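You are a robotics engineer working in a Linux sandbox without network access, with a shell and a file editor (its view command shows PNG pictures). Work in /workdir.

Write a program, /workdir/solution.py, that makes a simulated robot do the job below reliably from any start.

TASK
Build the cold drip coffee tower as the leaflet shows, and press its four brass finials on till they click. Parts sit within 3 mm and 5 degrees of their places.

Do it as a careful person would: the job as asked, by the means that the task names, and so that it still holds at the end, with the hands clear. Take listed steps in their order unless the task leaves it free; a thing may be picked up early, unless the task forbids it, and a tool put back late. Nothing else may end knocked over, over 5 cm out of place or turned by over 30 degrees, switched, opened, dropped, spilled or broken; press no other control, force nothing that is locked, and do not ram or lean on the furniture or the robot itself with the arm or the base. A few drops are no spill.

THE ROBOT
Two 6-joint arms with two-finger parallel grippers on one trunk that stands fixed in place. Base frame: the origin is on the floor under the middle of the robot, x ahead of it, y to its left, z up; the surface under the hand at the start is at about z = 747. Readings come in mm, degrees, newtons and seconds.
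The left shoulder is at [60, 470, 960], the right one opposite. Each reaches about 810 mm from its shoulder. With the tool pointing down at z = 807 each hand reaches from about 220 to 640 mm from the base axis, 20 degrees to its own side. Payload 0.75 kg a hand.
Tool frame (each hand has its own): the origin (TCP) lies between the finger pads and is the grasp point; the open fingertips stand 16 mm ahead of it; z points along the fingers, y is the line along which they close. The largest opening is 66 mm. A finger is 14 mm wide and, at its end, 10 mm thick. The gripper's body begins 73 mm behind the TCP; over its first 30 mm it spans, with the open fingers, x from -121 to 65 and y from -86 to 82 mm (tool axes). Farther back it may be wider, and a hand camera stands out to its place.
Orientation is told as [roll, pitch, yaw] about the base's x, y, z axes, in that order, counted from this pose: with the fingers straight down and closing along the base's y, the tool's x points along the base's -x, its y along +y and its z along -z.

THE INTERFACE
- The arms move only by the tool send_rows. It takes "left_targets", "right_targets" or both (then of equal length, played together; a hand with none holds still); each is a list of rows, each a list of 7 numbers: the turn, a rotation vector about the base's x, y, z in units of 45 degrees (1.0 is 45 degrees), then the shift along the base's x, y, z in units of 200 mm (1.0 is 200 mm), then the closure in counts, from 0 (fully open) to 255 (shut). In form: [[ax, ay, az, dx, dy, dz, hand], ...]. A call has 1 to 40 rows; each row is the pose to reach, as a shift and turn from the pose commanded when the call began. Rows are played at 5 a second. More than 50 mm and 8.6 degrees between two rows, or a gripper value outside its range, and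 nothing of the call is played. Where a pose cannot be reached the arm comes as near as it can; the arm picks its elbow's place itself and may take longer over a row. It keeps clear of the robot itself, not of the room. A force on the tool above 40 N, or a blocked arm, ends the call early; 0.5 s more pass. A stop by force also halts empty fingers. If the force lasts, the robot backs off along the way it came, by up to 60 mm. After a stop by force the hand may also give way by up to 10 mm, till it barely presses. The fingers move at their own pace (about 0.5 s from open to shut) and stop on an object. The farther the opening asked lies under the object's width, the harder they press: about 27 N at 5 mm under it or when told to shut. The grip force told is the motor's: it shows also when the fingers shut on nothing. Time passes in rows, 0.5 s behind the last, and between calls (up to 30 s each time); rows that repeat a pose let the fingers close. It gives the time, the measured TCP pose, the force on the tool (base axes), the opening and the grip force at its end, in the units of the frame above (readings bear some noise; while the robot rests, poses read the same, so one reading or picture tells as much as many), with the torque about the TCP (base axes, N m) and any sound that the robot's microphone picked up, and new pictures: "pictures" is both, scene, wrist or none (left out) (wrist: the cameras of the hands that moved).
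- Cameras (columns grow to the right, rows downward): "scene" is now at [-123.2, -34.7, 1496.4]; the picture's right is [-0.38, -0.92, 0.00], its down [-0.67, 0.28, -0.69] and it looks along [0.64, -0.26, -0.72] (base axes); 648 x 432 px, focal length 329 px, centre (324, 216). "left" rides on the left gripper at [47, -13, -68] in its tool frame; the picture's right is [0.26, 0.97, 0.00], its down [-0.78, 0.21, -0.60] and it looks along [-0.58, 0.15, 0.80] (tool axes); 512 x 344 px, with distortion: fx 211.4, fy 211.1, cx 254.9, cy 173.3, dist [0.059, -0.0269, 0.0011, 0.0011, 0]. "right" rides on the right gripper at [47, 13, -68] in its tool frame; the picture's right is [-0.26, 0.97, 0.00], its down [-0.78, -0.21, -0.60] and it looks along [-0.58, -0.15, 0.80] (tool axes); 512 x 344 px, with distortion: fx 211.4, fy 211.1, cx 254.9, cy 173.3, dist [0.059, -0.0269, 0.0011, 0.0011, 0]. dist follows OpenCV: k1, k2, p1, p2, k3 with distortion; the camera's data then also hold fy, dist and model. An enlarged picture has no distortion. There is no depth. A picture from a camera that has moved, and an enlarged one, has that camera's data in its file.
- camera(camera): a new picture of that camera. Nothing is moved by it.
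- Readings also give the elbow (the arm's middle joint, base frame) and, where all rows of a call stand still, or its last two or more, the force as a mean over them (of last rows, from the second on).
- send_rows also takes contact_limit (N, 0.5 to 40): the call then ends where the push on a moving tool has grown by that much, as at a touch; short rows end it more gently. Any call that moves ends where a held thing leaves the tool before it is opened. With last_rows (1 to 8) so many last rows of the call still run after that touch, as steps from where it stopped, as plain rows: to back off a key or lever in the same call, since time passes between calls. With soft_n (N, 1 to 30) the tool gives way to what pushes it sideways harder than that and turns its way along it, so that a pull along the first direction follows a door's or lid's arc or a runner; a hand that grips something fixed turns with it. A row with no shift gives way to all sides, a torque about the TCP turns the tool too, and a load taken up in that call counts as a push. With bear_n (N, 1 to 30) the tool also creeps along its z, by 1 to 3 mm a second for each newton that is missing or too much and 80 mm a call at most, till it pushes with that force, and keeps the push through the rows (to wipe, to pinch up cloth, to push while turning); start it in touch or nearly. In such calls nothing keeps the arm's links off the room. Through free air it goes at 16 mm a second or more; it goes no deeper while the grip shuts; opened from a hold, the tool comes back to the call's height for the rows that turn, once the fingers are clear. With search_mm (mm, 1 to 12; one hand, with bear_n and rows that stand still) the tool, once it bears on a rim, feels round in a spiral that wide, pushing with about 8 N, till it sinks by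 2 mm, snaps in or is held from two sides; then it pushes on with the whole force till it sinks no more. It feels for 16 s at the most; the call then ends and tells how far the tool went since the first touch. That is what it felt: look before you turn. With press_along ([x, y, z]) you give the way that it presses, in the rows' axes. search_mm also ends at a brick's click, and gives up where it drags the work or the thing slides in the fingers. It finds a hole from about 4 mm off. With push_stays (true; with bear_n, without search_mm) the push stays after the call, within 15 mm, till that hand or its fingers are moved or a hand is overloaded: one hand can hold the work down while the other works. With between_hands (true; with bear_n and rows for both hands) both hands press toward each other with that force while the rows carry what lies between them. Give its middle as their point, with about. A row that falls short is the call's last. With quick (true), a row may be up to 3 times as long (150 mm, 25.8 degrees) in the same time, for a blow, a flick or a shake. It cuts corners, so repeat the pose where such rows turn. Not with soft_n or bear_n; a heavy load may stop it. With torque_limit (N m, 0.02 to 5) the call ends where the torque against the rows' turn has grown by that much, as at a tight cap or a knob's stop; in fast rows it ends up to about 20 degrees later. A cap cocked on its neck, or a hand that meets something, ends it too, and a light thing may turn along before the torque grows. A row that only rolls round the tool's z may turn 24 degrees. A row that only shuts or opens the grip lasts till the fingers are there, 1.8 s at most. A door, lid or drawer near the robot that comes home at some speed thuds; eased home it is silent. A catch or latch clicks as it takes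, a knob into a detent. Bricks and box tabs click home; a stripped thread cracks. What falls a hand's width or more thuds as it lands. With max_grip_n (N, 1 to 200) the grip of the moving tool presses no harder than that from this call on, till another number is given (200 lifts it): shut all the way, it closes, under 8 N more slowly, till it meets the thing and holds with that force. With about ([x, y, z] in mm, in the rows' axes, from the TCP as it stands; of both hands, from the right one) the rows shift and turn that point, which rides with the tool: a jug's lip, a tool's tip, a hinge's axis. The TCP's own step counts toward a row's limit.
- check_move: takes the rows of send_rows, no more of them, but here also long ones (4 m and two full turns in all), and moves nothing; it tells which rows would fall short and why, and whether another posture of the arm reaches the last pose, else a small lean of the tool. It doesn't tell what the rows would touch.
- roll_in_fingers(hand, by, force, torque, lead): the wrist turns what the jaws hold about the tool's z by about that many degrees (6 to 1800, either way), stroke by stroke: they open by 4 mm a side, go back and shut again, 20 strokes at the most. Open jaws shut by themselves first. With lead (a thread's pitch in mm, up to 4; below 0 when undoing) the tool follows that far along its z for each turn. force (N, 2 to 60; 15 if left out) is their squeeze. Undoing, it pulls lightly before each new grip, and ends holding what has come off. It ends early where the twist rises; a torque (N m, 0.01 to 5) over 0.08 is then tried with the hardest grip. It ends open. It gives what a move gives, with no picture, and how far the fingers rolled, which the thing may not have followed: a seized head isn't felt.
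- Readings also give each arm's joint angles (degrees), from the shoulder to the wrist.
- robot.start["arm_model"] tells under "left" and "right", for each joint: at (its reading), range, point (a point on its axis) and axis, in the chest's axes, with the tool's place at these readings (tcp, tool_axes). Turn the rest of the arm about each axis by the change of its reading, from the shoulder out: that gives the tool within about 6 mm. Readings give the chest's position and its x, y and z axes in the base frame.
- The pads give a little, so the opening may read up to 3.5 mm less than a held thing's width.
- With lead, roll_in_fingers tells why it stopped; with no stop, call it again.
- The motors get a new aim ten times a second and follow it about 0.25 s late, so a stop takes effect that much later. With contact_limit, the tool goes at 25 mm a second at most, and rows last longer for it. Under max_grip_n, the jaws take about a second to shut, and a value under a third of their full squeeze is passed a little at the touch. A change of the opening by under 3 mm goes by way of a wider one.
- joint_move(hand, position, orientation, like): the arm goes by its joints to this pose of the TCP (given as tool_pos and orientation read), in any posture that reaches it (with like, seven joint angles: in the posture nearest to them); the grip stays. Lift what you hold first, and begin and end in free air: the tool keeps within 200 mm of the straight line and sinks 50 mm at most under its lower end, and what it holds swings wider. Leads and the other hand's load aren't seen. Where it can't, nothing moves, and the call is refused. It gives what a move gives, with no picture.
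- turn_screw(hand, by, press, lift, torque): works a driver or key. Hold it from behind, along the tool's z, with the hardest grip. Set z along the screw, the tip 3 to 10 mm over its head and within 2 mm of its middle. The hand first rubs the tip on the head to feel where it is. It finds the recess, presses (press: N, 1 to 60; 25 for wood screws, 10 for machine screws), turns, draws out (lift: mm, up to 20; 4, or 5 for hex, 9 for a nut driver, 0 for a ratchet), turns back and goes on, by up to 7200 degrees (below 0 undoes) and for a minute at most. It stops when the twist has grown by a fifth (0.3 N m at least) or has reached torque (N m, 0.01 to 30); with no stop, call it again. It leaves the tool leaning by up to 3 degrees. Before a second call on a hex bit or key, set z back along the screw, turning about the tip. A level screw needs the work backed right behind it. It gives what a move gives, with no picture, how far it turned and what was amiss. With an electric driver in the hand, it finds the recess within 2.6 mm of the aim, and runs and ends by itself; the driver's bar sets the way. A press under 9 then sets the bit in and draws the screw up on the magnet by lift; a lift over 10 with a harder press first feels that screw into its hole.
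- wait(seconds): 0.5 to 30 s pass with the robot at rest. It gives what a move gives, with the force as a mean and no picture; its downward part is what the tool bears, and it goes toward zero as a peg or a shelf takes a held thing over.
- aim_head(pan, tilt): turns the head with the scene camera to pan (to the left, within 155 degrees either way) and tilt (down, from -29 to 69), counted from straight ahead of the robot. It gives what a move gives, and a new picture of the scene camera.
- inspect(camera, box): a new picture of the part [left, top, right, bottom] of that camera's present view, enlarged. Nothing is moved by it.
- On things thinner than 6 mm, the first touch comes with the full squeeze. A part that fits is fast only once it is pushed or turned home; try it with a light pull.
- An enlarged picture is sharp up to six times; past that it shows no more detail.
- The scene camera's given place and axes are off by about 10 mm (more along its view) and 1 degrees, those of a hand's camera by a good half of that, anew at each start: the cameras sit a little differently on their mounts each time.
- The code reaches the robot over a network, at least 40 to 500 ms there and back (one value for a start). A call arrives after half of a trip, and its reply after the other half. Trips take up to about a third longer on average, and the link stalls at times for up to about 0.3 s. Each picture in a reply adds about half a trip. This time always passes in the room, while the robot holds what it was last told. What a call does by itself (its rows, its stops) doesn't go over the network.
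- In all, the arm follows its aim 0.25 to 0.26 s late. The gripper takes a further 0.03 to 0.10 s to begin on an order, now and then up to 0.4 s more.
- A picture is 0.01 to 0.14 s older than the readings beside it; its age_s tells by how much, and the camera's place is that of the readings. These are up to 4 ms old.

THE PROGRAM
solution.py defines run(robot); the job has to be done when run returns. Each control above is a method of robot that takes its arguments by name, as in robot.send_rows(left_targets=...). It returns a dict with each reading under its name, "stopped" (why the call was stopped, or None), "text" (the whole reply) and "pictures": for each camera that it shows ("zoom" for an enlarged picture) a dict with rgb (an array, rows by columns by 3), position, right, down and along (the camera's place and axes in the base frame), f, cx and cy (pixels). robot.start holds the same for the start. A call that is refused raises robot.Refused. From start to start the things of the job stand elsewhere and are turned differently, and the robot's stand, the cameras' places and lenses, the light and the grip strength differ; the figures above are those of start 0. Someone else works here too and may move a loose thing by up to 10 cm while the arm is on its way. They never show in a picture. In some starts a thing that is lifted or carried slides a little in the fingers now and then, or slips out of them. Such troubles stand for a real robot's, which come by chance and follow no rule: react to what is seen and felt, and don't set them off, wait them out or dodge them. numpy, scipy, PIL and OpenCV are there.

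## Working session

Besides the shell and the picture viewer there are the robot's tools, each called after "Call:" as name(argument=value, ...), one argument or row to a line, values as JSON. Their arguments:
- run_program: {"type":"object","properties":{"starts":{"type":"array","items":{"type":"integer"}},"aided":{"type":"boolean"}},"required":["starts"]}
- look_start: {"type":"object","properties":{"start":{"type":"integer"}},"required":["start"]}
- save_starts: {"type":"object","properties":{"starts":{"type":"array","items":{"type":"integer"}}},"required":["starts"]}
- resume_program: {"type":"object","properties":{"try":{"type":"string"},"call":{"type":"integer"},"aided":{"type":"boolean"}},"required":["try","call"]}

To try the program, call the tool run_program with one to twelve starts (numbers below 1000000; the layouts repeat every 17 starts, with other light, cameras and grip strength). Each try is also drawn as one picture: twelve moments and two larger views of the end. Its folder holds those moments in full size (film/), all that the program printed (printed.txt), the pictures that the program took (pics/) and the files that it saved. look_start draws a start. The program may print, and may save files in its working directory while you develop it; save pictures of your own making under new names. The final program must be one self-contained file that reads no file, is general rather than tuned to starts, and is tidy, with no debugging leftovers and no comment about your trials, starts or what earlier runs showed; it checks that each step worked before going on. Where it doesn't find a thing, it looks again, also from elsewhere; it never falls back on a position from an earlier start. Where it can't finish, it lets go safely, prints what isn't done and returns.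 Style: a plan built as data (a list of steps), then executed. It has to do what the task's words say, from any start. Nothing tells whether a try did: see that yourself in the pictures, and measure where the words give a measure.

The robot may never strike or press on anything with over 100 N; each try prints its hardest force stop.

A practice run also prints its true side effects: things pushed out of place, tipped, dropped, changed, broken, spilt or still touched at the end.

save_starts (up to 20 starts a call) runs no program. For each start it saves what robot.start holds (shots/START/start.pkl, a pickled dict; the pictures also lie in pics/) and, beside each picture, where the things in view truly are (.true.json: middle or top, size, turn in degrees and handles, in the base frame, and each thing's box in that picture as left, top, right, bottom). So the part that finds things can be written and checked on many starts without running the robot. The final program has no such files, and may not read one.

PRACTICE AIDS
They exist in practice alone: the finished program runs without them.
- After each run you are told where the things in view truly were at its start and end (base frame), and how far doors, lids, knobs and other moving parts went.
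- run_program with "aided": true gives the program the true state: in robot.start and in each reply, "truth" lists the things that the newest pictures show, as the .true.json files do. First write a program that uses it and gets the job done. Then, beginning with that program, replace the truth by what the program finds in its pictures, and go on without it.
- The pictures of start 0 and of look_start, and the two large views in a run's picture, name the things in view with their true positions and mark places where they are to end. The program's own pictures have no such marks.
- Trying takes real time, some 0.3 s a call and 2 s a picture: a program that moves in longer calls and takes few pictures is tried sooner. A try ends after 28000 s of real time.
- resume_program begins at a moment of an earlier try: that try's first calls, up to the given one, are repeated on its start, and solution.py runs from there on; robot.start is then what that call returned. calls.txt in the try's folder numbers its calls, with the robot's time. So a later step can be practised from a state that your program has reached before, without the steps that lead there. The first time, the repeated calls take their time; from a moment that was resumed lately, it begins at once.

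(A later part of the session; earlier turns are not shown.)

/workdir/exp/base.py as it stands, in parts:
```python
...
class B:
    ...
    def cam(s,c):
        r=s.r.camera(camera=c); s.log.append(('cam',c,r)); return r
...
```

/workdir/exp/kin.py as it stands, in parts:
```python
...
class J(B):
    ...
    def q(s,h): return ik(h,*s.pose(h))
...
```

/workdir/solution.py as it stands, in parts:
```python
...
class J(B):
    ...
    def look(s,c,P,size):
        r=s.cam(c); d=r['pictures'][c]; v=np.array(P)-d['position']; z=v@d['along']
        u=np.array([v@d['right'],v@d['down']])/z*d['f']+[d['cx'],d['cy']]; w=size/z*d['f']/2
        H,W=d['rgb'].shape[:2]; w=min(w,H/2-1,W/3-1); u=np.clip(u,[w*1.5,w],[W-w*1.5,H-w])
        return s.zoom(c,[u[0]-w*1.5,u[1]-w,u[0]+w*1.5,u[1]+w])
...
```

View /workdir/pics/a.png

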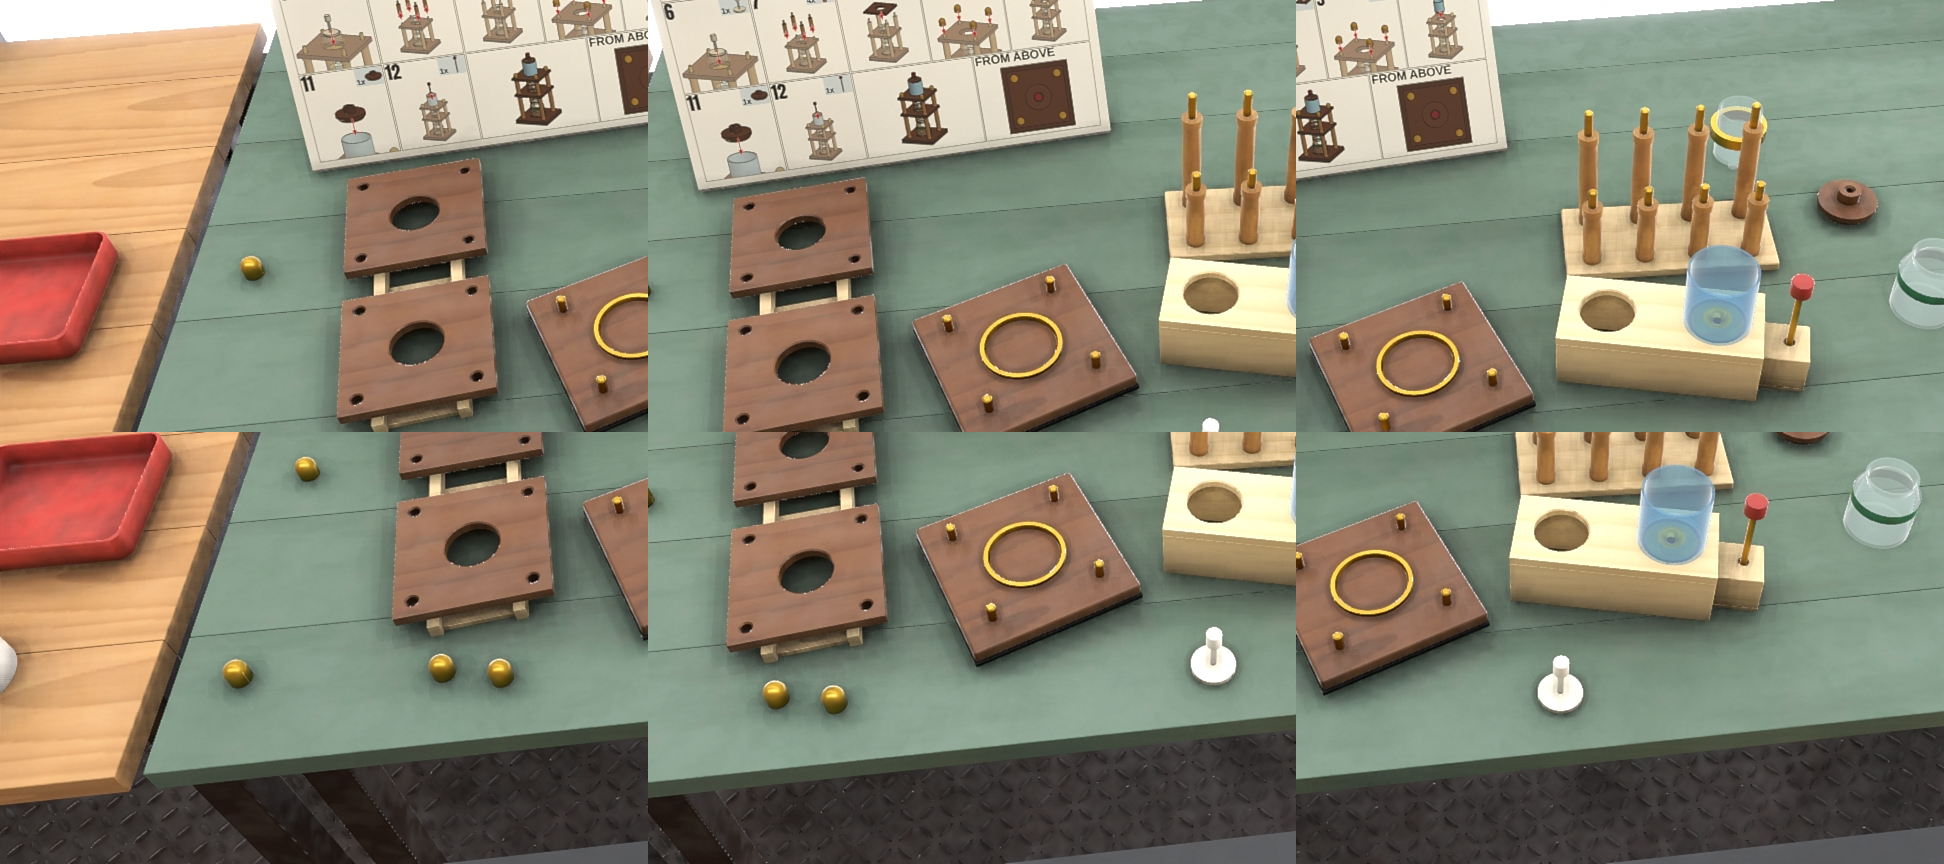

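View /workdir/pics/b.png

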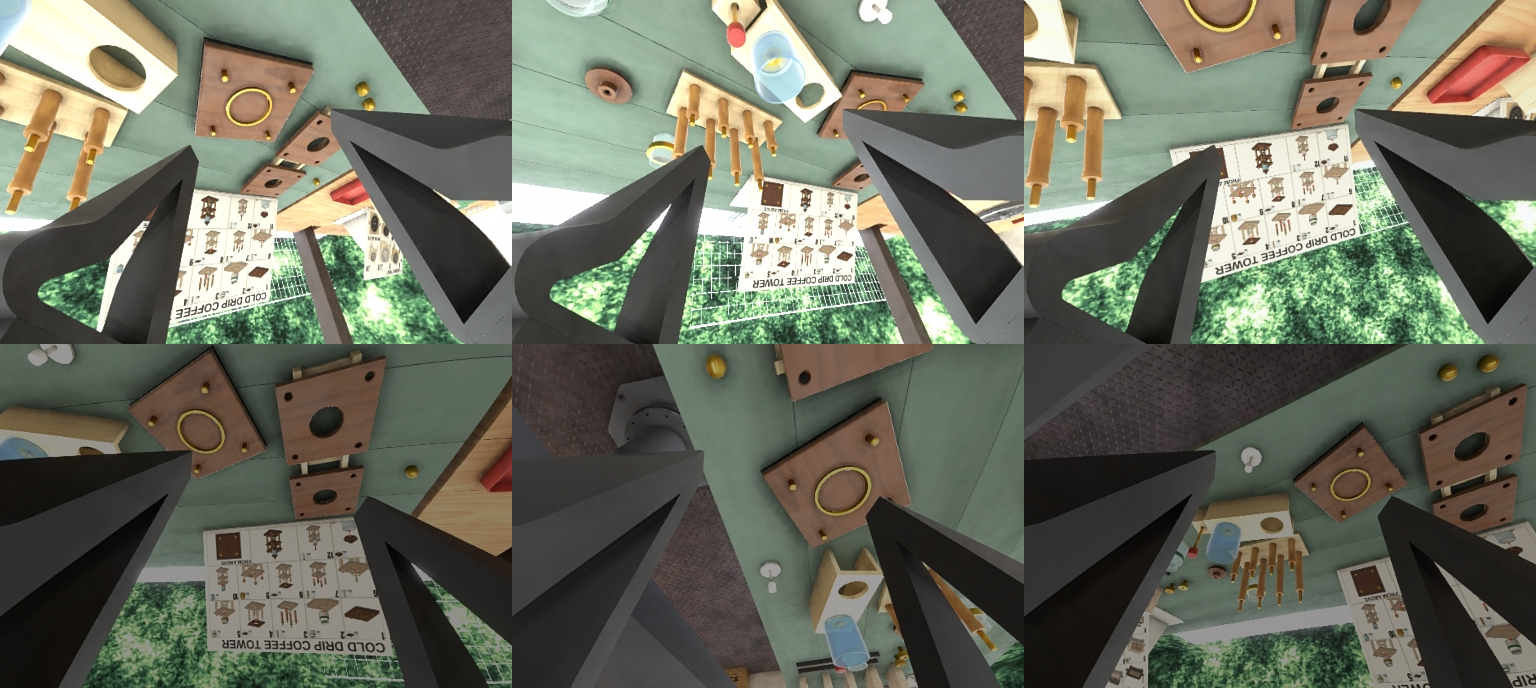

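```bash
mkdir -p /workdir/src; cd /workdir
cat > src/10_maths.py <<'E'
"""Builds the cold drip coffee tower with two soft arms, guided by the head and hand cameras.

Lengths are in mm and angles in degrees. Poses are 4 x 4 matrices.
"""
import itertools
from collections import namedtuple

import cv2
import numpy as np
from scipy.spatial import ConvexHull
from scipy.spatial.transform import Rotation

TABLE = 747.0
HANDS = ("left", "right")
X, Y, Z = np.eye(3)


# ---------------------------------------------------------------- poses

def rotation(vector):
    return cv2.Rodrigues(np.radians(np.asarray(vector, float)))[0]


def turn_of(matrix):
    return np.degrees(Rotation.from_matrix(matrix[:3, :3]).as_rotvec())


def pose(position=(0, 0, 0), turn=(0, 0, 0)):
    """The pose at a position, turned by a rotation vector or a matrix."""
    result = np.eye(4)
    result[:3, :3] = turn if np.ndim(turn) == 2 else rotation(turn)
    result[:3, 3] = position
    return result


def inverse(frame):
    return pose(-frame[:3, 3] @ frame[:3, :3], frame[:3, :3].T)


def carry(frame, points):
    return np.asarray(points, float) @ frame[:3, :3].T + frame[:3, 3]


def shifted(frame, shift):
    return pose(frame[:3, 3] + shift, frame[:3, :3])


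def difference(goal, frame):
    """Shift and rotation vector, in outer axes, that take a frame to a goal."""
    return np.r_[goal[:3, 3] - frame[:3, 3], turn_of(goal[:3, :3] @ frame[:3, :3].T)]


def moved(frame, step):
    return pose(frame[:3, 3] + step[:3], rotation(step[3:]) @ frame[:3, :3])


def length(vectors):
    return np.linalg.norm(vectors, axis=-1)


def unit(vectors):
    return vectors / np.maximum(length(vectors), 1e-9)[..., None]


def bearing(vector):
    return np.degrees(np.arctan2(vector[1], vector[0]))


def lean_of(frame):
    return np.degrees(np.arccos(np.clip(frame[2, 2], -1, 1)))


def grid(*axes):
    return np.stack(np.meshgrid(*axes, indexing="ij"), -1).reshape(-1, len(axes))


E
cat > src/20_shapes.py <<'E'
# ---------------------------------------------------------------- shapes

# Colours as brightness, red over green and green over blue, all logarithmic and counted from the table's.
COLOURS = {
    "unknown": (0.0, 0.15, 0.0),
    "table": (0.0, 0.0, 0.0),
    "walnut": (-0.25, 0.50, 0.10),
    "beech": (0.15, 0.55, 0.40),
    "pine": (0.55, 0.27, 0.18),
    "brass": (0.10, 0.42, 0.95),
    "glass": (0.45, 0.10, -0.07),
    "band": (-0.35, -0.55, 0.20),
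    "blue": (0.35, -0.03, -0.25),
    "white": (0.70, 0.18, -0.05),
    "red": (0.0, 1.05, -0.05),
    "black": (-0.95, 0.15, -0.10),
}
MATERIALS = list(COLOURS)
PALETTE = np.array(list(COLOURS.values()))
SIDE_SHADE = 0.3


class Turned:
    """A solid of revolution, from its outline as (radius, height) points with the solid on the left."""

    def __init__(self, material, *outline, at=(0, 0)):
        self.material = MATERIALS.index(material)
        self.at = np.array([*at, 0.0])
        self.outline = np.array(outline, float)
        self.r, self.z = self.outline[:-1].T
        self.dr, dz = np.diff(self.outline, axis=0).T
        self.dz = np.where(dz == 0, 0.01, dz)
        self.facing = -self.dr / np.hypot(self.dr, self.dz)
        self.radius, self.top = self.outline.max(0)
        self.bottom = self.outline[:, 1].min()
        self.corners = self.at + grid((-self.radius, self.radius), (-self.radius, self.radius), (self.bottom, self.top))

    def hit(self, eye, rays):
        """How far each ray goes to the surface, and how much the surface faces up there."""
        eye = eye - self.at
        slope = self.dr / self.dz
        radius = self.r + slope * (eye[2] - self.z)
        growth = slope * rays[:, 2:]
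        a = (rays[:, :2] ** 2).sum(1)[:, None] - growth ** 2
        b = (rays[:, :2] @ eye[:2])[:, None] - radius * growth
        square = b * b - a * (eye[:2] @ eye[:2] - radius ** 2)
        root = np.sqrt(np.maximum(square, 0))
        reach = (np.stack([-root, root]) - b) / np.where(a == 0, 1e-9, a)
        share = (eye[2] + reach * rays[:, 2:] - self.z) / self.dz
        reach = np.where((square > 0) & (share >= 0) & (share <= 1) & (reach > 0), reach, np.inf).min(0)
        return reach.min(1), self.facing[reach.argmin(1)]

    def edges(self, eye, step):
        """Points and directions along the rims, and along the outline as seen from the eye."""
        eye = eye - self.at
        facing = np.arctan2(eye[1], eye[0])
        for radius, height in self.outline[self.outline[:, 0] > 0]:
            angle = facing + np.linspace(0, 2 * np.pi, int(np.clip(6.3 * radius / step, 8, 48)), endpoint=False)
            out = np.stack([np.cos(angle), np.sin(angle), 0 * angle], 1)
            yield self.at + radius * out + height * Z, np.cross(Z, out)
        for r, z, dr, dz in zip(self.r, self.z, self.dr, self.dz):
            cosine = (r + dr / dz * (eye[2] - z)) / (length(eye[:2]) + 1e-9)
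            if abs(cosine) < 1 and dz > 0.4 * step:
                for angle in facing + np.arccos(cosine) * np.array([1, -1]):
                    out = np.array([np.cos(angle), np.sin(angle), 0])
                    yield line(self.at + r * out + z * Z, self.at + (r + dr) * out + (z + dz) * Z, step)


class Hull:
    """A convex solid, from its corners; round holes (x, y, radius) may pass through it along z."""

    def __init__(self, material, corners, holes=(), lines=()):
        self.material = MATERIALS.index(material)
        self.corners = np.array(corners, float)
        self.planes = np.unique(ConvexHull(self.corners).equations.round(6), axis=0)
        self.holes = holes
        self.lines = np.array(lines, float)

    def hit(self, eye, rays):
        rate = rays @ self.planes[:, :3].T
        reach = -(self.planes[:, :3] @ eye + self.planes[:, 3]) / np.where(rate == 0, 1e-9, rate)
        entries = np.where(rate < 0, reach, -np.inf)
        entry = np.maximum(entries.max(1), 0)
        solid = (entry > 0) & (entry < np.where(rate >= 0, reach, np.inf).min(1))
        for x, y, radius in self.holes:
            solid &= length(eye[:2] + entry[:, None] * rays[:, :2] - (x, y)) > radius
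        return np.where(solid, entry, np.inf), self.planes[entries.argmax(1), 2]

    def edges(self, eye, step):
        return [line(start, end, step) for start, end in self.lines]


def line(start, end, step):
    count = int(np.clip(length(end - start) / step, 1, 20))
    share = (np.arange(count) + 0.7) / (count + 0.4)
    return start + share[:, None] * (end - start), np.tile(unit(end - start), (count, 1))


def block(material, xs, ys, zs, holes=(), plain=False):
    corners = grid(xs, ys, zs)
    lines = [(a, b) for a, b in itertools.combinations(corners, 2) if (a != b).sum() == 1 and not plain]
    return Hull(material, corners, holes, lines)


def pin(bottom, top, at=(0, 0)):
    return Turned("brass", (3.6, bottom), (3.6, top - 0.8), (2.9, top), (0, top), at=at)


def pillar(height, top):
    return [Turned("beech", (0, 0), (8.5, 0), (8.5, height - 8), (9.5, height - 8), (9.5, height), (0, height)),
            pin(height, top)]


PINS = [(48, 48), (-48, 48), (-48, -48), (48, -48)]
BASE_TOP, LONG, SHORT, PLATE = 21.3, 106.7, 66.6, 10.0
SHAPES = {
    "base": [block("walnut", (-75, 75), (-75, 75), (5, BASE_TOP)), block("black", (-74, 74), (-74, 74), (0, 5)),
             Turned("brass", (35, BASE_TOP), (35, 25), (31.3, 25), (31.3, BASE_TOP)),
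             *[pin(BASE_TOP, 36.4, at) for at in PINS]],
    "plate": [block("walnut", (-63, 63), (-63, 63), (0, PLATE), [(0, 0, 22.7)] + [(*at, 4.8) for at in PINS]),
              Turned("walnut", (22.7, PLATE), (22.7, 0)),
              *[Turned("black", (4.8, PLATE), (4.8, 0), at=at) for at in PINS]],
    "long pillar": pillar(LONG, 132),
    "short pillar": pillar(SHORT, 85),
    "carafe": [Turned("glass", (0, 0), (29, 0), (29, 33)), Turned("band", (29.2, 33), (29.2, 42.3)),
               Turned("glass", (29, 42.3), (29, 48), (22, 56), (22, 65), (0, 65))],
    "chamber": [Turned("glass", (0, 0), (5, 0), (5, 12), (22, 18.8), (22, 44.5)),
                Turned("brass", (22, 44.5), (28, 44.5), (28, 55.9), (22, 55.9)),
                Turned("glass", (22, 55.9), (22, 74), (0, 74))],
    "filter": [Turned("white", (0, 0), (18, 0), (18, 4.7), (2.4, 4.7), (2.4, 33.3), (6.3, 33.3), (6.3, 47), (0, 47))],
    "jar": [Turned("blue", (0, 34), (29, 34), (29, 92), (0, 92))],
    "lid": [Turned("walnut", (0, 0), (25, 0), (25, 7), (29, 7), (29, 13), (11, 13), (11, 26), (5, 26)),
            Turned("black", (5, 26), (3.5, 24), (3.5, 0))],
    "needle": [Turned("brass", (0, 0), (2.5, 0), (2.5, 94.5)),
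               Turned("red", (0, 94.5), (8.5, 94.5), (8.5, 107.6), (0, 107.6))],
    "finial": [Turned("brass", (0, 0), (8.7, 0), (8.7, 10), (8.1, 14), (6.5, 17.3), (3.8, 19.9), (0, 20.9))],
    "rack": [block("pine", (-100, 100), (-50, 50), (0, 10))],
    "stand": [block("pine", (-125, 38), (-38, 38), (0, 60), [(-88, 0, 23)]),
              Turned("beech", (23, 60), (23, 0), at=(-88, 0)), block("pine", (44, 80), (-18, 18), (0, 39))],
}


E
cat > src/30_view.py <<'E'
# ---------------------------------------------------------------- pictures

Outline = namedtuple("Outline", "points pixels normals contrast")
Placed = namedtuple("Placed", "solids pose")
CONTRAST_WEIGHTS = np.array([0.5, 1.0, 1.0])


def log_colours(rgb):
    logs = np.log(rgb + np.float32(12))
    return np.stack([logs.mean(-1), logs[..., 0] - logs[..., 1], logs[..., 1] - logs[..., 2]], -1)


def sample(image, pixels):
    flat = pixels.reshape(len(pixels), -1, 2).astype(np.float32)
    values = cv2.remap(image, flat, None, cv2.INTER_LINEAR, borderMode=cv2.BORDER_REPLICATE)
    return values.reshape(pixels.shape[:-1] + image.shape[2:])


def cast(scene, eye, rays):
    """Distance, owner and expected colour of what each ray meets first."""
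    depth = np.where(rays[:, 2] < 0, (TABLE - eye[2]) / np.minimum(rays[:, 2], -1e-6), 1e6)
    ground = eye + depth[:, None] * rays
    on_table = (abs(ground[:, 0] - 520) < 270) & (abs(ground[:, 1]) < 700)
    material, facing, owner = on_table.astype(int), np.ones(len(rays)), np.full(len(rays), -1)
    for number, (solids, frame) in enumerate(scene):
        local_eye, local_rays = carry(inverse(frame), eye), rays @ frame[:3, :3]
        for solid in solids:
            middle = solid.corners.mean(0)
            towards = middle - local_eye
            near = towards @ towards - (local_rays @ towards) ** 2 < length(solid.corners - middle).max() ** 2
            if near.any():
                reach, up = solid.hit(local_eye, local_rays[near])
                first = reach < depth[near]
                which = np.flatnonzero(near)[first]
                depth[which], facing[which] = reach[first], up[first]
                material[which], owner[which] = solid.material, number
    return depth, owner, PALETTE[material] + np.outer(SIDE_SHADE * (np.maximum(facing, -0.5) - 1), X)


class View:
    """A picture with its lens, and the pose (right, down, along) that the robot gave for it."""

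    def __init__(self, camera, picture):
        self.camera = camera
        self.given = pose(picture["position"], Rotation.from_matrix(
            np.transpose([picture["right"], picture["down"], picture["along"]])).as_matrix())
        self.focal = np.array([picture["f"], picture.get("fy", picture["f"])])
        self.centre = np.array([picture["cx"], picture["cy"]]) - 0.5
        self.distortion = picture.get("dist")
        self.rgb = cv2.GaussianBlur(picture["rgb"].astype(np.float32), (0, 0), 0.6)
        self.size = np.array(self.rgb.shape[1::-1])
        self.blurred = {}

    def project(self, frame, points):
        local = carry(inverse(frame), points)
        flat = local[..., :2] / np.maximum(local[..., 2:], 1e-3)
        if self.distortion is not None:
            k1, k2, p1, p2 = self.distortion[:4]
            x, y = flat[..., 0], flat[..., 1]
            square = np.minimum(x * x + y * y, 2.6)
            scale = 1 + k1 * square + k2 * square ** 2 + 2 * (p1 * np.clip(y, -2, 2) + p2 * np.clip(x, -2, 2))
            flat = np.stack([x * scale + p2 * square, y * scale + p1 * square], -1)
        return flat * self.focal + self.centre

    def shows(self, pixels, margin=3):
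        return ((pixels > margin) & (pixels < self.size - 1 - margin)).all(-1)

    def colours(self, blur):
        if blur not in self.blurred:
            self.blurred[blur] = cv2.GaussianBlur(log_colours(self.rgb), (0, 0), blur)
        return self.blurred[blur]

    def outlines(self, frame, scene, numbers, spacing=5.0):
        """For some things of a scene: the edges that should show, with the change of colour across each."""
        eye, parts = frame[:3, 3], []
        for number in numbers:
            solids, place = scene[number]
            step = spacing * length(place[:3, 3] - eye) / self.focal[0]
            for solid in solids:
                for points, directions in solid.edges(carry(inverse(place), eye), step):
                    parts.append((carry(place, points), directions @ place[:3, :3].T, np.full(len(points), number)))
        if not parts:
            return {}
        points, directions, owners = map(np.concatenate, zip(*parts))
        pixels = self.project(frame, points)
        inside = self.shows(pixels) & ((points - eye) @ frame[:3, 2] > 15)
        points, directions, owners, pixels = points[inside], directions[inside], owners[inside], pixels[inside]
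        distance, rays = length(points - eye), unit(points - eye)
        across = unit(np.cross(rays, directions)) * 1.2 / self.focal[0]
        normals = unit(self.project(frame, points + 0.01 * directions) - pixels)[:, ::-1] * (1, -1)
        aside = self.project(frame, eye + 100 * (rays + across)) - pixels
        normals *= np.sign((normals * aside).sum(1))[:, None]
        depth, owner, colour = (values.reshape(2, len(points), *values.shape[1:]) for values in
                                cast(scene, eye, unit(np.vstack([rays - across, rays + across]))))
        pixel = distance / self.focal[0]
        slack = np.where(owner == owners, 1.5 + 3 * pixel + np.sqrt(40 * pixel) * (owner[0] != owner[1]), 1 + 3 * pixel)
        contrast = colour[1] - colour[0]
        good = ((depth > distance - slack).all(0) & (owner == owners).any(0)
                & (length(contrast * CONTRAST_WEIGHTS) > 0.1))
        found = {number: good & (owners == number) for number in numbers}
        return {number: Outline(points[mine], pixels[mine], normals[mine], contrast[mine])
                for number, mine in found.items() if mine.sum() >= 5}

    def agreement(self, outline, pixels, blur):
        """From 0 to 1: how well the picture shows an outline at each of several placings (pixels) of it."""
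        colours, aside = self.colours(blur), outline.normals * 1.5 * blur
        change = (sample(colours, pixels + aside) - sample(colours, pixels - aside)) * CONTRAST_WEIGHTS
        return (likeness(change, outline.contrast * CONTRAST_WEIGHTS) * self.shows(pixels, 0)).mean(-1)

    def edge_offsets(self, outline, reach):
        """How far along its normal each edge of an outline truly lies, and how sure that is."""
        steps = np.arange(-reach - 2, reach + 2.1, 0.5)
        across = outline.pixels[:, None] + outline.normals[:, None] * steps[:, None]
        along = (outline.normals[:, ::-1] * (1, -1))[:, None]
        profile = sum(sample(self.rgb, across + k * along) for k in (-1, 0, 1)) / 3
        slope = length(profile[:, 4:-2] - profile[:, 2:-4])
        colours = log_colours(profile)
        change = (colours[:, 7:-1] - colours[:, 1:-7]) * CONTRAST_WEIGHTS
        peak = (slope[:, 1:-1] >= slope[:, 2:]) & (slope[:, 1:-1] > slope[:, :-2])
        merit = peak * np.maximum(likeness(change, (outline.contrast * CONTRAST_WEIGHTS)[:, None]), 0)
        steps = steps[4:-4]
        rows, best = np.arange(len(merit)), (merit * np.exp(-(steps / reach) ** 2)).argmax(1)
        before, at, after = (slope[rows, best + k] for k in range(3))
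        fraction = np.clip((before - after) / np.minimum(before - 2 * at + after, -1e-6), -1, 1)
        return steps[best] + 0.25 * fraction, merit[rows, best]


def likeness(change, expected):
    """Near 1 where a change of colour points the expected way and is at least half as large."""
    along = (change * expected).sum(-1) / length(expected)
    return np.clip(along / (0.5 * length(expected)), -0.3, 1) * np.abs(along) / (length(change) + 1e-6)


E
cat > dev.py <<'E'
import os; os.environ['OMP_NUM_THREADS']='1'; os.environ['OPENBLAS_NUM_THREADS']='1'
import glob,pickle,time,json,sys
for _f in sorted(glob.glob('/workdir/src/[0-9]*.py')): exec(compile(open(_f).read(),_f,'exec'))
np.set_printoptions(precision=2,suppress=True,linewidth=170); cv2.setNumThreads(1); A=np.array
def overlay(v,frame,scene,k=1,gamma=1,outl=None):
    im=cv2.resize((255*(v.rgb[:,:,::-1]/255.)**gamma).astype(np.uint8),None,fx=k,fy=k,interpolation=cv2.INTER_CUBIC)
    for o in (outl or v.outlines(frame,scene,range(len(scene)))).values():
        off,w=v.edge_offsets(o,2)
        for p,a,b in zip(o.pixels,off,w): cv2.circle(im,tuple(int(x) for x in ((p+.5)*k-.5)*16),12,(0,255,0) if b>.3 and abs(a)<1 else (0,0,255),-1,cv2.LINE_AA,4)
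    return im
def truth(s): return json.load(open(f'/workdir/shots/{s}/pics/000_scene.true.json'))['things']
E
cat > /tmp/a.py <<'E'
exec(open('/workdir/dev.py').read())
for s in (0,1,4):
    print(s,[(t['name'][:12],t['centre'][:2],t['yaw']) for t in truth(s)])
L=pickle.load(open('runs/008_start1/log.pkl','rb'))
for e in L[4:8]: 
    for c,p in e[-1]['pictures'].items(): print(c,{k:v for k,v in p.items() if k!='rgb'})
print(L[5][2])
E
python3 /tmp/a.py
```

```text
0 [('tower base', [418.0, -111.0], 102.0), ('long pillar', [614.0, -304.0], -90.0), ('short pillar', [562.0, -305.0], -90.0), ('long pillar', [614.0, -354.0], -90.0), ('short pillar', [562.0, -355.0], -90.0), ('long pillar', [614.0, -404.0], -90.0), ('short pillar', [562.0, -405.0], -90.0), ('long pillar', [615.0, -454.0], -90.0), ('short pillar', [563.0, -455.0], -90.0), ('square woode', [385.0, 72.0], -88.0), ('square woode', [545.0, 78.0], -88.0), ('small glass ', [298.0, -554.0], 147.0), ('coffee chamb', [592.0, -178.0], -43.0), ('white filter', [325.0, -326.0], 116.0), ('blue water j', [454.0, -379.0], -95.0), ('wooden jar l', [471.0, -534.0], 165.0)]
1 [('tower base', [477.0, 60.0], -69.0), ('long pillar', [647.0, -108.0], -93.0), ('short pillar', [595.0, -105.0], -93.0), ('long pillar', [644.0, -158.0], -93.0), ('short pillar', [592.0, -155.0], -93.0), ('long pillar', [642.0, -208.0], -93.0), ('short pillar', [590.0, -205.0], -93.0), ('long pillar', [639.0, -258.0], -93.0), ('short pillar', [587.0, -255.0], -93.0), ('square woode', [480.0, 244.0], -83.0), ('square woode', [639.0, 263.0], -83.0), ('small glass ', [506.0, -397.0], -173.0), ('coffee chamb', [719.0, -269.0], -86.0), ('white filter', [360.0, -86.0], -2.0), ('blue water j', [463.0, -193.0], -105.0), ('wooden jar l', [642.0, -365.0], -180.0)]
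4 [('tower base', [488.0, 68.0], -146.0), ('long pillar', [664.0, -86.0], -90.0), ('short pillar', [612.0, -86.0], -90.0), ('long pillar', [664.0, -136.0], -90.0), ('short pillar', [612.0, -136.0], -90.0), ('long pillar', [664.0, -186.0], -90.0), ('short pillar', [612.0, -186.0], -90.0), ('long pillar', [664.0, -236.0], -90.0), ('short pillar', [612.0, -236.0], -90.0), ('square woode', [367.0, 279.0], -97.0), ('square woode', [526.0, 260.0], -97.0), ('small glass ', [353.0, -375.0], -70.0), ('coffee chamb', [611.0, -332.0], 135.0), ('white filter', [536.0, -102.0], 108.0), ('blue water j', [417.0, -235.0], -86.0), ('wooden jar l', [316.0, -86.0], -27.0)]
scene {'position': array([-118.7,   -9.4, 1493.6]), 'right': array([-0.11, -0.99,  0.  ]), 'down': array([-0.74,  0.08, -0.67]), 'along': array([ 0.66, -0.07, -0.74]), 'f': 304.2, 'cx': 324.0, 'cy': 216.0, 'age_s': 0.015}
zoom {'position': array([-118.7,   -9.4, 1493.6]), 'right': array([-0.11, -0.99,  0.  ]), 'down': array([-0.74,  0.08, -0.67]), 'along': array([ 0.66, -0.07, -0.74]), 'f': 1083.2, 'cx': 833.1, 'cy': 32.6, 'age_s': 0.031}
zoom {'position': array([-118.7,   -9.4, 1493.6]), 'right': array([-0.11, -0.99,  0.  ]), 'down': array([-0.74,  0.08, -0.67]), 'along': array([ 0.66, -0.07, -0.74]), 'f': 1077.2, 'cx': 517.0, 'cy': 60.2, 'age_s': 0.046}
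zoom {'position': array([-118.7,   -9.4, 1493.6]), 'right': array([-0.11, -0.99,  0.  ]), 'down': array([-0.74,  0.08, -0.67]), 'along': array([ 0.66, -0.07, -0.74]), 'f': 1077.2, 'cx': 216.0, 'cy': 88.5, 'age_s': 0.036}
[np.float64(90.34461810834775), np.float64(207.2633960186952), np.float64(272.86461810834777), np.float64(328.94339601869524)]
```

```bash
cd /workdir; cat > src/40_belief.py <<'E'
# ---------------------------------------------------------------- what is believed about the world

class Belief:
    """One joint Gaussian over the small corrections of all cameras, arms and things."""

    def __init__(self):
        self.mean, self.covariance = np.zeros(0), np.zeros((0, 0))

    def add(self, spread):
        own = len(self.mean) + np.arange(len(spread))
        self.mean, self.covariance = np.pad(self.mean, (0, len(own))), np.pad(self.covariance, (0, len(own)))
        self.loosen(own, spread)
        return own

    def loosen(self, own, spread):
        self.covariance[own, own] += np.square(spread)

    def fade(self, own, share, spread):
        """Keeps only a share of what is known about some corrections, whose natural spread is given."""
        self.mean[own] *= share
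        self.covariance[own] *= share
        self.covariance[:, own] *= share
        self.loosen(own, np.sqrt(1 - share ** 2) * np.asarray(spread))

    def slopes(self, body, other):
        """How the pose of a body, as seen from another and in its own axes, changes with the corrections."""
        def relative(values):
            return inverse(other.pose(values)) @ body.pose(values)

        back, slopes = inverse(relative(self.mean)), np.zeros((6, len(self.mean)))
        for index in set(body.corrections) | set(other.corrections):
            values = self.mean.copy()
            values[index] += 1e-3
            change = back @ relative(values)
            slopes[:, index] = np.r_[change[:3, 3], np.degrees(change[[2, 0, 1], [1, 2, 0]])] / 1e-3
        return slopes

    def learn(self, slopes, spread, information, pull):
        gain = self.covariance @ slopes.T @ np.linalg.inv(np.eye(6) + information @ spread)
        self.mean = self.mean + gain @ pull
        self.covariance = self.covariance - gain @ information @ slopes @ self.covariance
        self.covariance = (self.covariance + self.covariance.T) / 2


class Body:
    """Something whose pose, counted from a parent (or the room), is known up to a small correction."""

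    def __init__(self, belief, local, spread, parent=None):
        self.belief, self.local, self.parent = belief, local, parent
        self.own = belief.add(spread)

    @property
    def corrections(self):
        return [*self.own, *(self.parent.corrections if self.parent else ())]

    def pose(self, values=None):
        values = self.belief.mean if values is None else values
        local = self.local @ pose(*values[self.own].reshape(2, 3))
        return self.parent.pose(values) @ local if self.parent else local

    def put(self, local, spread, parent=None):
        self.local, self.parent = local, parent
        self.belief.fade(self.own, 0, spread)


class Thing(Body):
    def __init__(self, belief, kind, local, spread, parent=None):
        super().__init__(belief, local, spread, parent)
        self.kind, self.solids = kind, SHAPES[kind]


def pixel_slopes(view, frame, place, points):
    """How the pixels of a thing's points move as the thing shifts and turns in its own axes."""
    local, pixels = carry(inverse(place), points), view.project(frame, points)
    return np.stack([view.project(frame, carry(place @ pose(*step.reshape(2, 3)), local)) - pixels
                     for step in np.eye(6) * 0.01], -1) / 0.01


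def rough_match(view, outline, slopes, spread, random):
    """The most likely offset of a thing, by drawing offsets within their spread from coarse to fine."""
    few = slice(None, None, 1 + len(slopes) // 70)
    outline, slopes = Outline(*(values[few] for values in outline)), slopes[few]
    root = np.linalg.cholesky(spread)
    _, gains, axes = np.linalg.svd(slopes.reshape(-1, 6) @ root / np.sqrt(len(slopes)), full_matrices=False)
    best, width = np.zeros((1, 6)), np.full(6, 1.4)
    for blur in [blur for blur in (8, 4, 2, 1) if blur == 1 or blur < gains[0] / 2]:
        for _ in range(2):
            count = int(np.clip(40 * np.prod(np.maximum(gains * width / blur, 1)), 150, 4000))
            draws = np.vstack([best, best[random.integers(len(best), size=count)]
                               + random.normal(size=(count, 6)) * width * (gains > 0.3 * blur)])
            pixels = outline.pixels + (draws @ axes @ root.T @ slopes.reshape(-1, 6).T).reshape(len(draws), -1, 2)
            merit = view.agreement(outline, pixels, blur) - 0.008 * (draws ** 2).sum(1)
            best, width = draws[np.argsort(-merit)[:8]], np.minimum(width, blur / gains)
    return root @ axes.T @ best[0]


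def match(view, frame, scene, number, spread, random):
    """Fits one thing of a scene to a picture. Gives the quality, information and pull, or None if it is hidden."""
    solids, start = scene[number]
    scene, offset = list(scene), np.zeros(6)
    for reach in (None, 3.5, 2.0):
        place = start @ pose(*offset.reshape(2, 3))
        scene[number] = Placed(solids, place)
        outline = view.outlines(frame, scene, [number]).get(number)
        if outline is None or len(outline.points) < 8:
            return None
        slopes = pixel_slopes(view, frame, place, outline.points)
        if reach is None:
            if np.einsum("nki,ij,nkj", slopes, spread, slopes) / len(slopes) > 1.0:
                offset = rough_match(view, outline, slopes, spread, random)
            continue
        slopes = np.einsum("nk,nki->ni", outline.normals, slopes)
        gaps, sureness = view.edge_offsets(outline, reach)
        noise = np.hypot(0.35, 0.12 * view.focal[0] / length(outline.points - frame[:3, 3]))
        gaps, misfit = gaps + slopes @ offset, gaps
        for tolerance in (reach, 0.5 * reach, 0.3 * reach):
            weights = sureness / (1 + (misfit / np.maximum(tolerance, noise)) ** 2) ** 2
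            weights = weights / noise ** 2 * min(1.0, 40 / len(weights))
            information, pull = slopes.T @ (slopes * weights[:, None]), slopes.T @ (weights * gaps)
            offset = spread @ np.linalg.solve(np.eye(6) + information @ spread, pull)
            misfit = gaps - slopes @ offset
    return (sureness * np.exp(-0.5 * (misfit / (0.4 + noise)) ** 2)).mean(), information, pull


E
cat > /tmp/lib.py <<'E'
exec(open('/workdir/dev.py').read())
KN={'tower base':'base','square wooden plate':'plate','small glass carafe':'carafe','coffee chamber':'chamber','white filter':'filter','blue water jar':'jar','wooden jar lid':'lid'}
rg=np.random.default_rng(0)
def mk(bel,s,sg=1.0):
    T=[]
    for t in truth(s):
        k=KN.get(t['name'],t['name']); T.append(Thing(bel,k,pose([*t['centre'][:2],t['foot_top_z'][0]],[0,0,t['yaw']]),[sg,sg,.1,.05,.05,sg]))
    P=[t for t in T if 'pillar' in t.kind]
    T.append(Thing(bel,'rack',pose([*np.mean([p.local[:2,3] for p in P],0),747],P[0].local[:3,:3]),[.1]*6))
    j=[t for t in T if t.kind=='jar'][0]; T.append(Thing(bel,'stand',shifted(j.local,[0,0,-26]),[.1]*6))
    T.append(Thing(bel,'needle',j.local@pose([62,0,-21]),[1,1,.1,1,1,1]))
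    return T
def observe(bel,v,cam,T,which=None,thr=.35,verb=False,extra=[]):
    out={}
    for i in (which if which is not None else range(len(T))):
        t=T[i]; fr=cam.pose()
        if not v.shows(v.project(fr,t.pose()[:3,3]+[0,0,20]),-60): continue
        sc=[Placed(q.solids,q.pose()) for q in T]+extra
        H=bel.slopes(t,cam); d=length(t.pose()[:3,3]-fr[:3,3])/v.focal[0]; S=H@bel.covariance@H.T+np.diag(np.square([np.hypot(.1,.15*d)]*3+[.1]*3))
        m=match(v,fr,sc,i,S,rg)
        if m is None: continue
        out[i]=m[0]
        if m[0]>thr: bel.learn(H,S,m[1],m[2])
    if verb: print(' '.join(f'{T[i].kind[:4]}{q:.2f}' for i,q in out.items()))
    return out
E
cat > /tmp/a.py <<'E'
exec(open('/tmp/lib.py').read())
s=1; L=pickle.load(open(f'runs/008_start{s}/log.pkl','rb'))
V=[View('scene',e[-1]['pictures']['zoom']) for e in L if e[0]=='zoom']
bel=Belief(); T=mk(bel,s); cam=Body(bel,V[0].given,[8,8,15,1,1,1]); t0=time.time()
for v in [V[i] for i in (5,1,6,2,4,7,0,3)]: observe(bel,v,cam,T,[i for i,t in enumerate(T) if t.kind not in('rack','stand')],verb=True)
print(time.time()-t0,bel.mean[cam.own])
sc=[Placed(q.solids,q.pose()) for q in T]
cv2.imwrite('pics/a.png',np.vstack([overlay(V[6],cam.pose(),sc,2),overlay(V[1],cam.pose(),sc,2)[:600]]))
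E
python3 /tmp/a.py
```

```text
base0.52 long0.70 shor0.63 long0.69 shor0.68 long0.81 plat0.47 plat0.45 filt0.96 jar0.61
base0.52 shor0.84 shor0.93 plat0.48 plat0.44 filt0.72
base0.54 long0.71 shor0.71 long0.69 shor0.66 long0.69 shor0.65 long0.61 shor0.68 cara0.74 cham0.61 jar0.61 lid0.63 need0.85
base0.53 shor0.79 shor0.76 shor0.83 shor0.83 cara0.74 filt0.72 jar0.63 lid0.62 need0.85
base0.57 plat0.47 plat0.48
long0.68 shor0.67 long0.66 shor0.67 long0.66 shor0.69 long0.61 shor0.68 cara0.75 cham0.62 jar0.63 lid0.64 need0.84
base0.56 plat0.50 plat0.56
shor0.71 long0.72 shor0.77 long0.72 shor0.75 cara0.74 jar0.63 lid0.65 need0.86
2.9563400745391846 [-1.74  8.54 10.93  0.67 -0.65  0.82]
```

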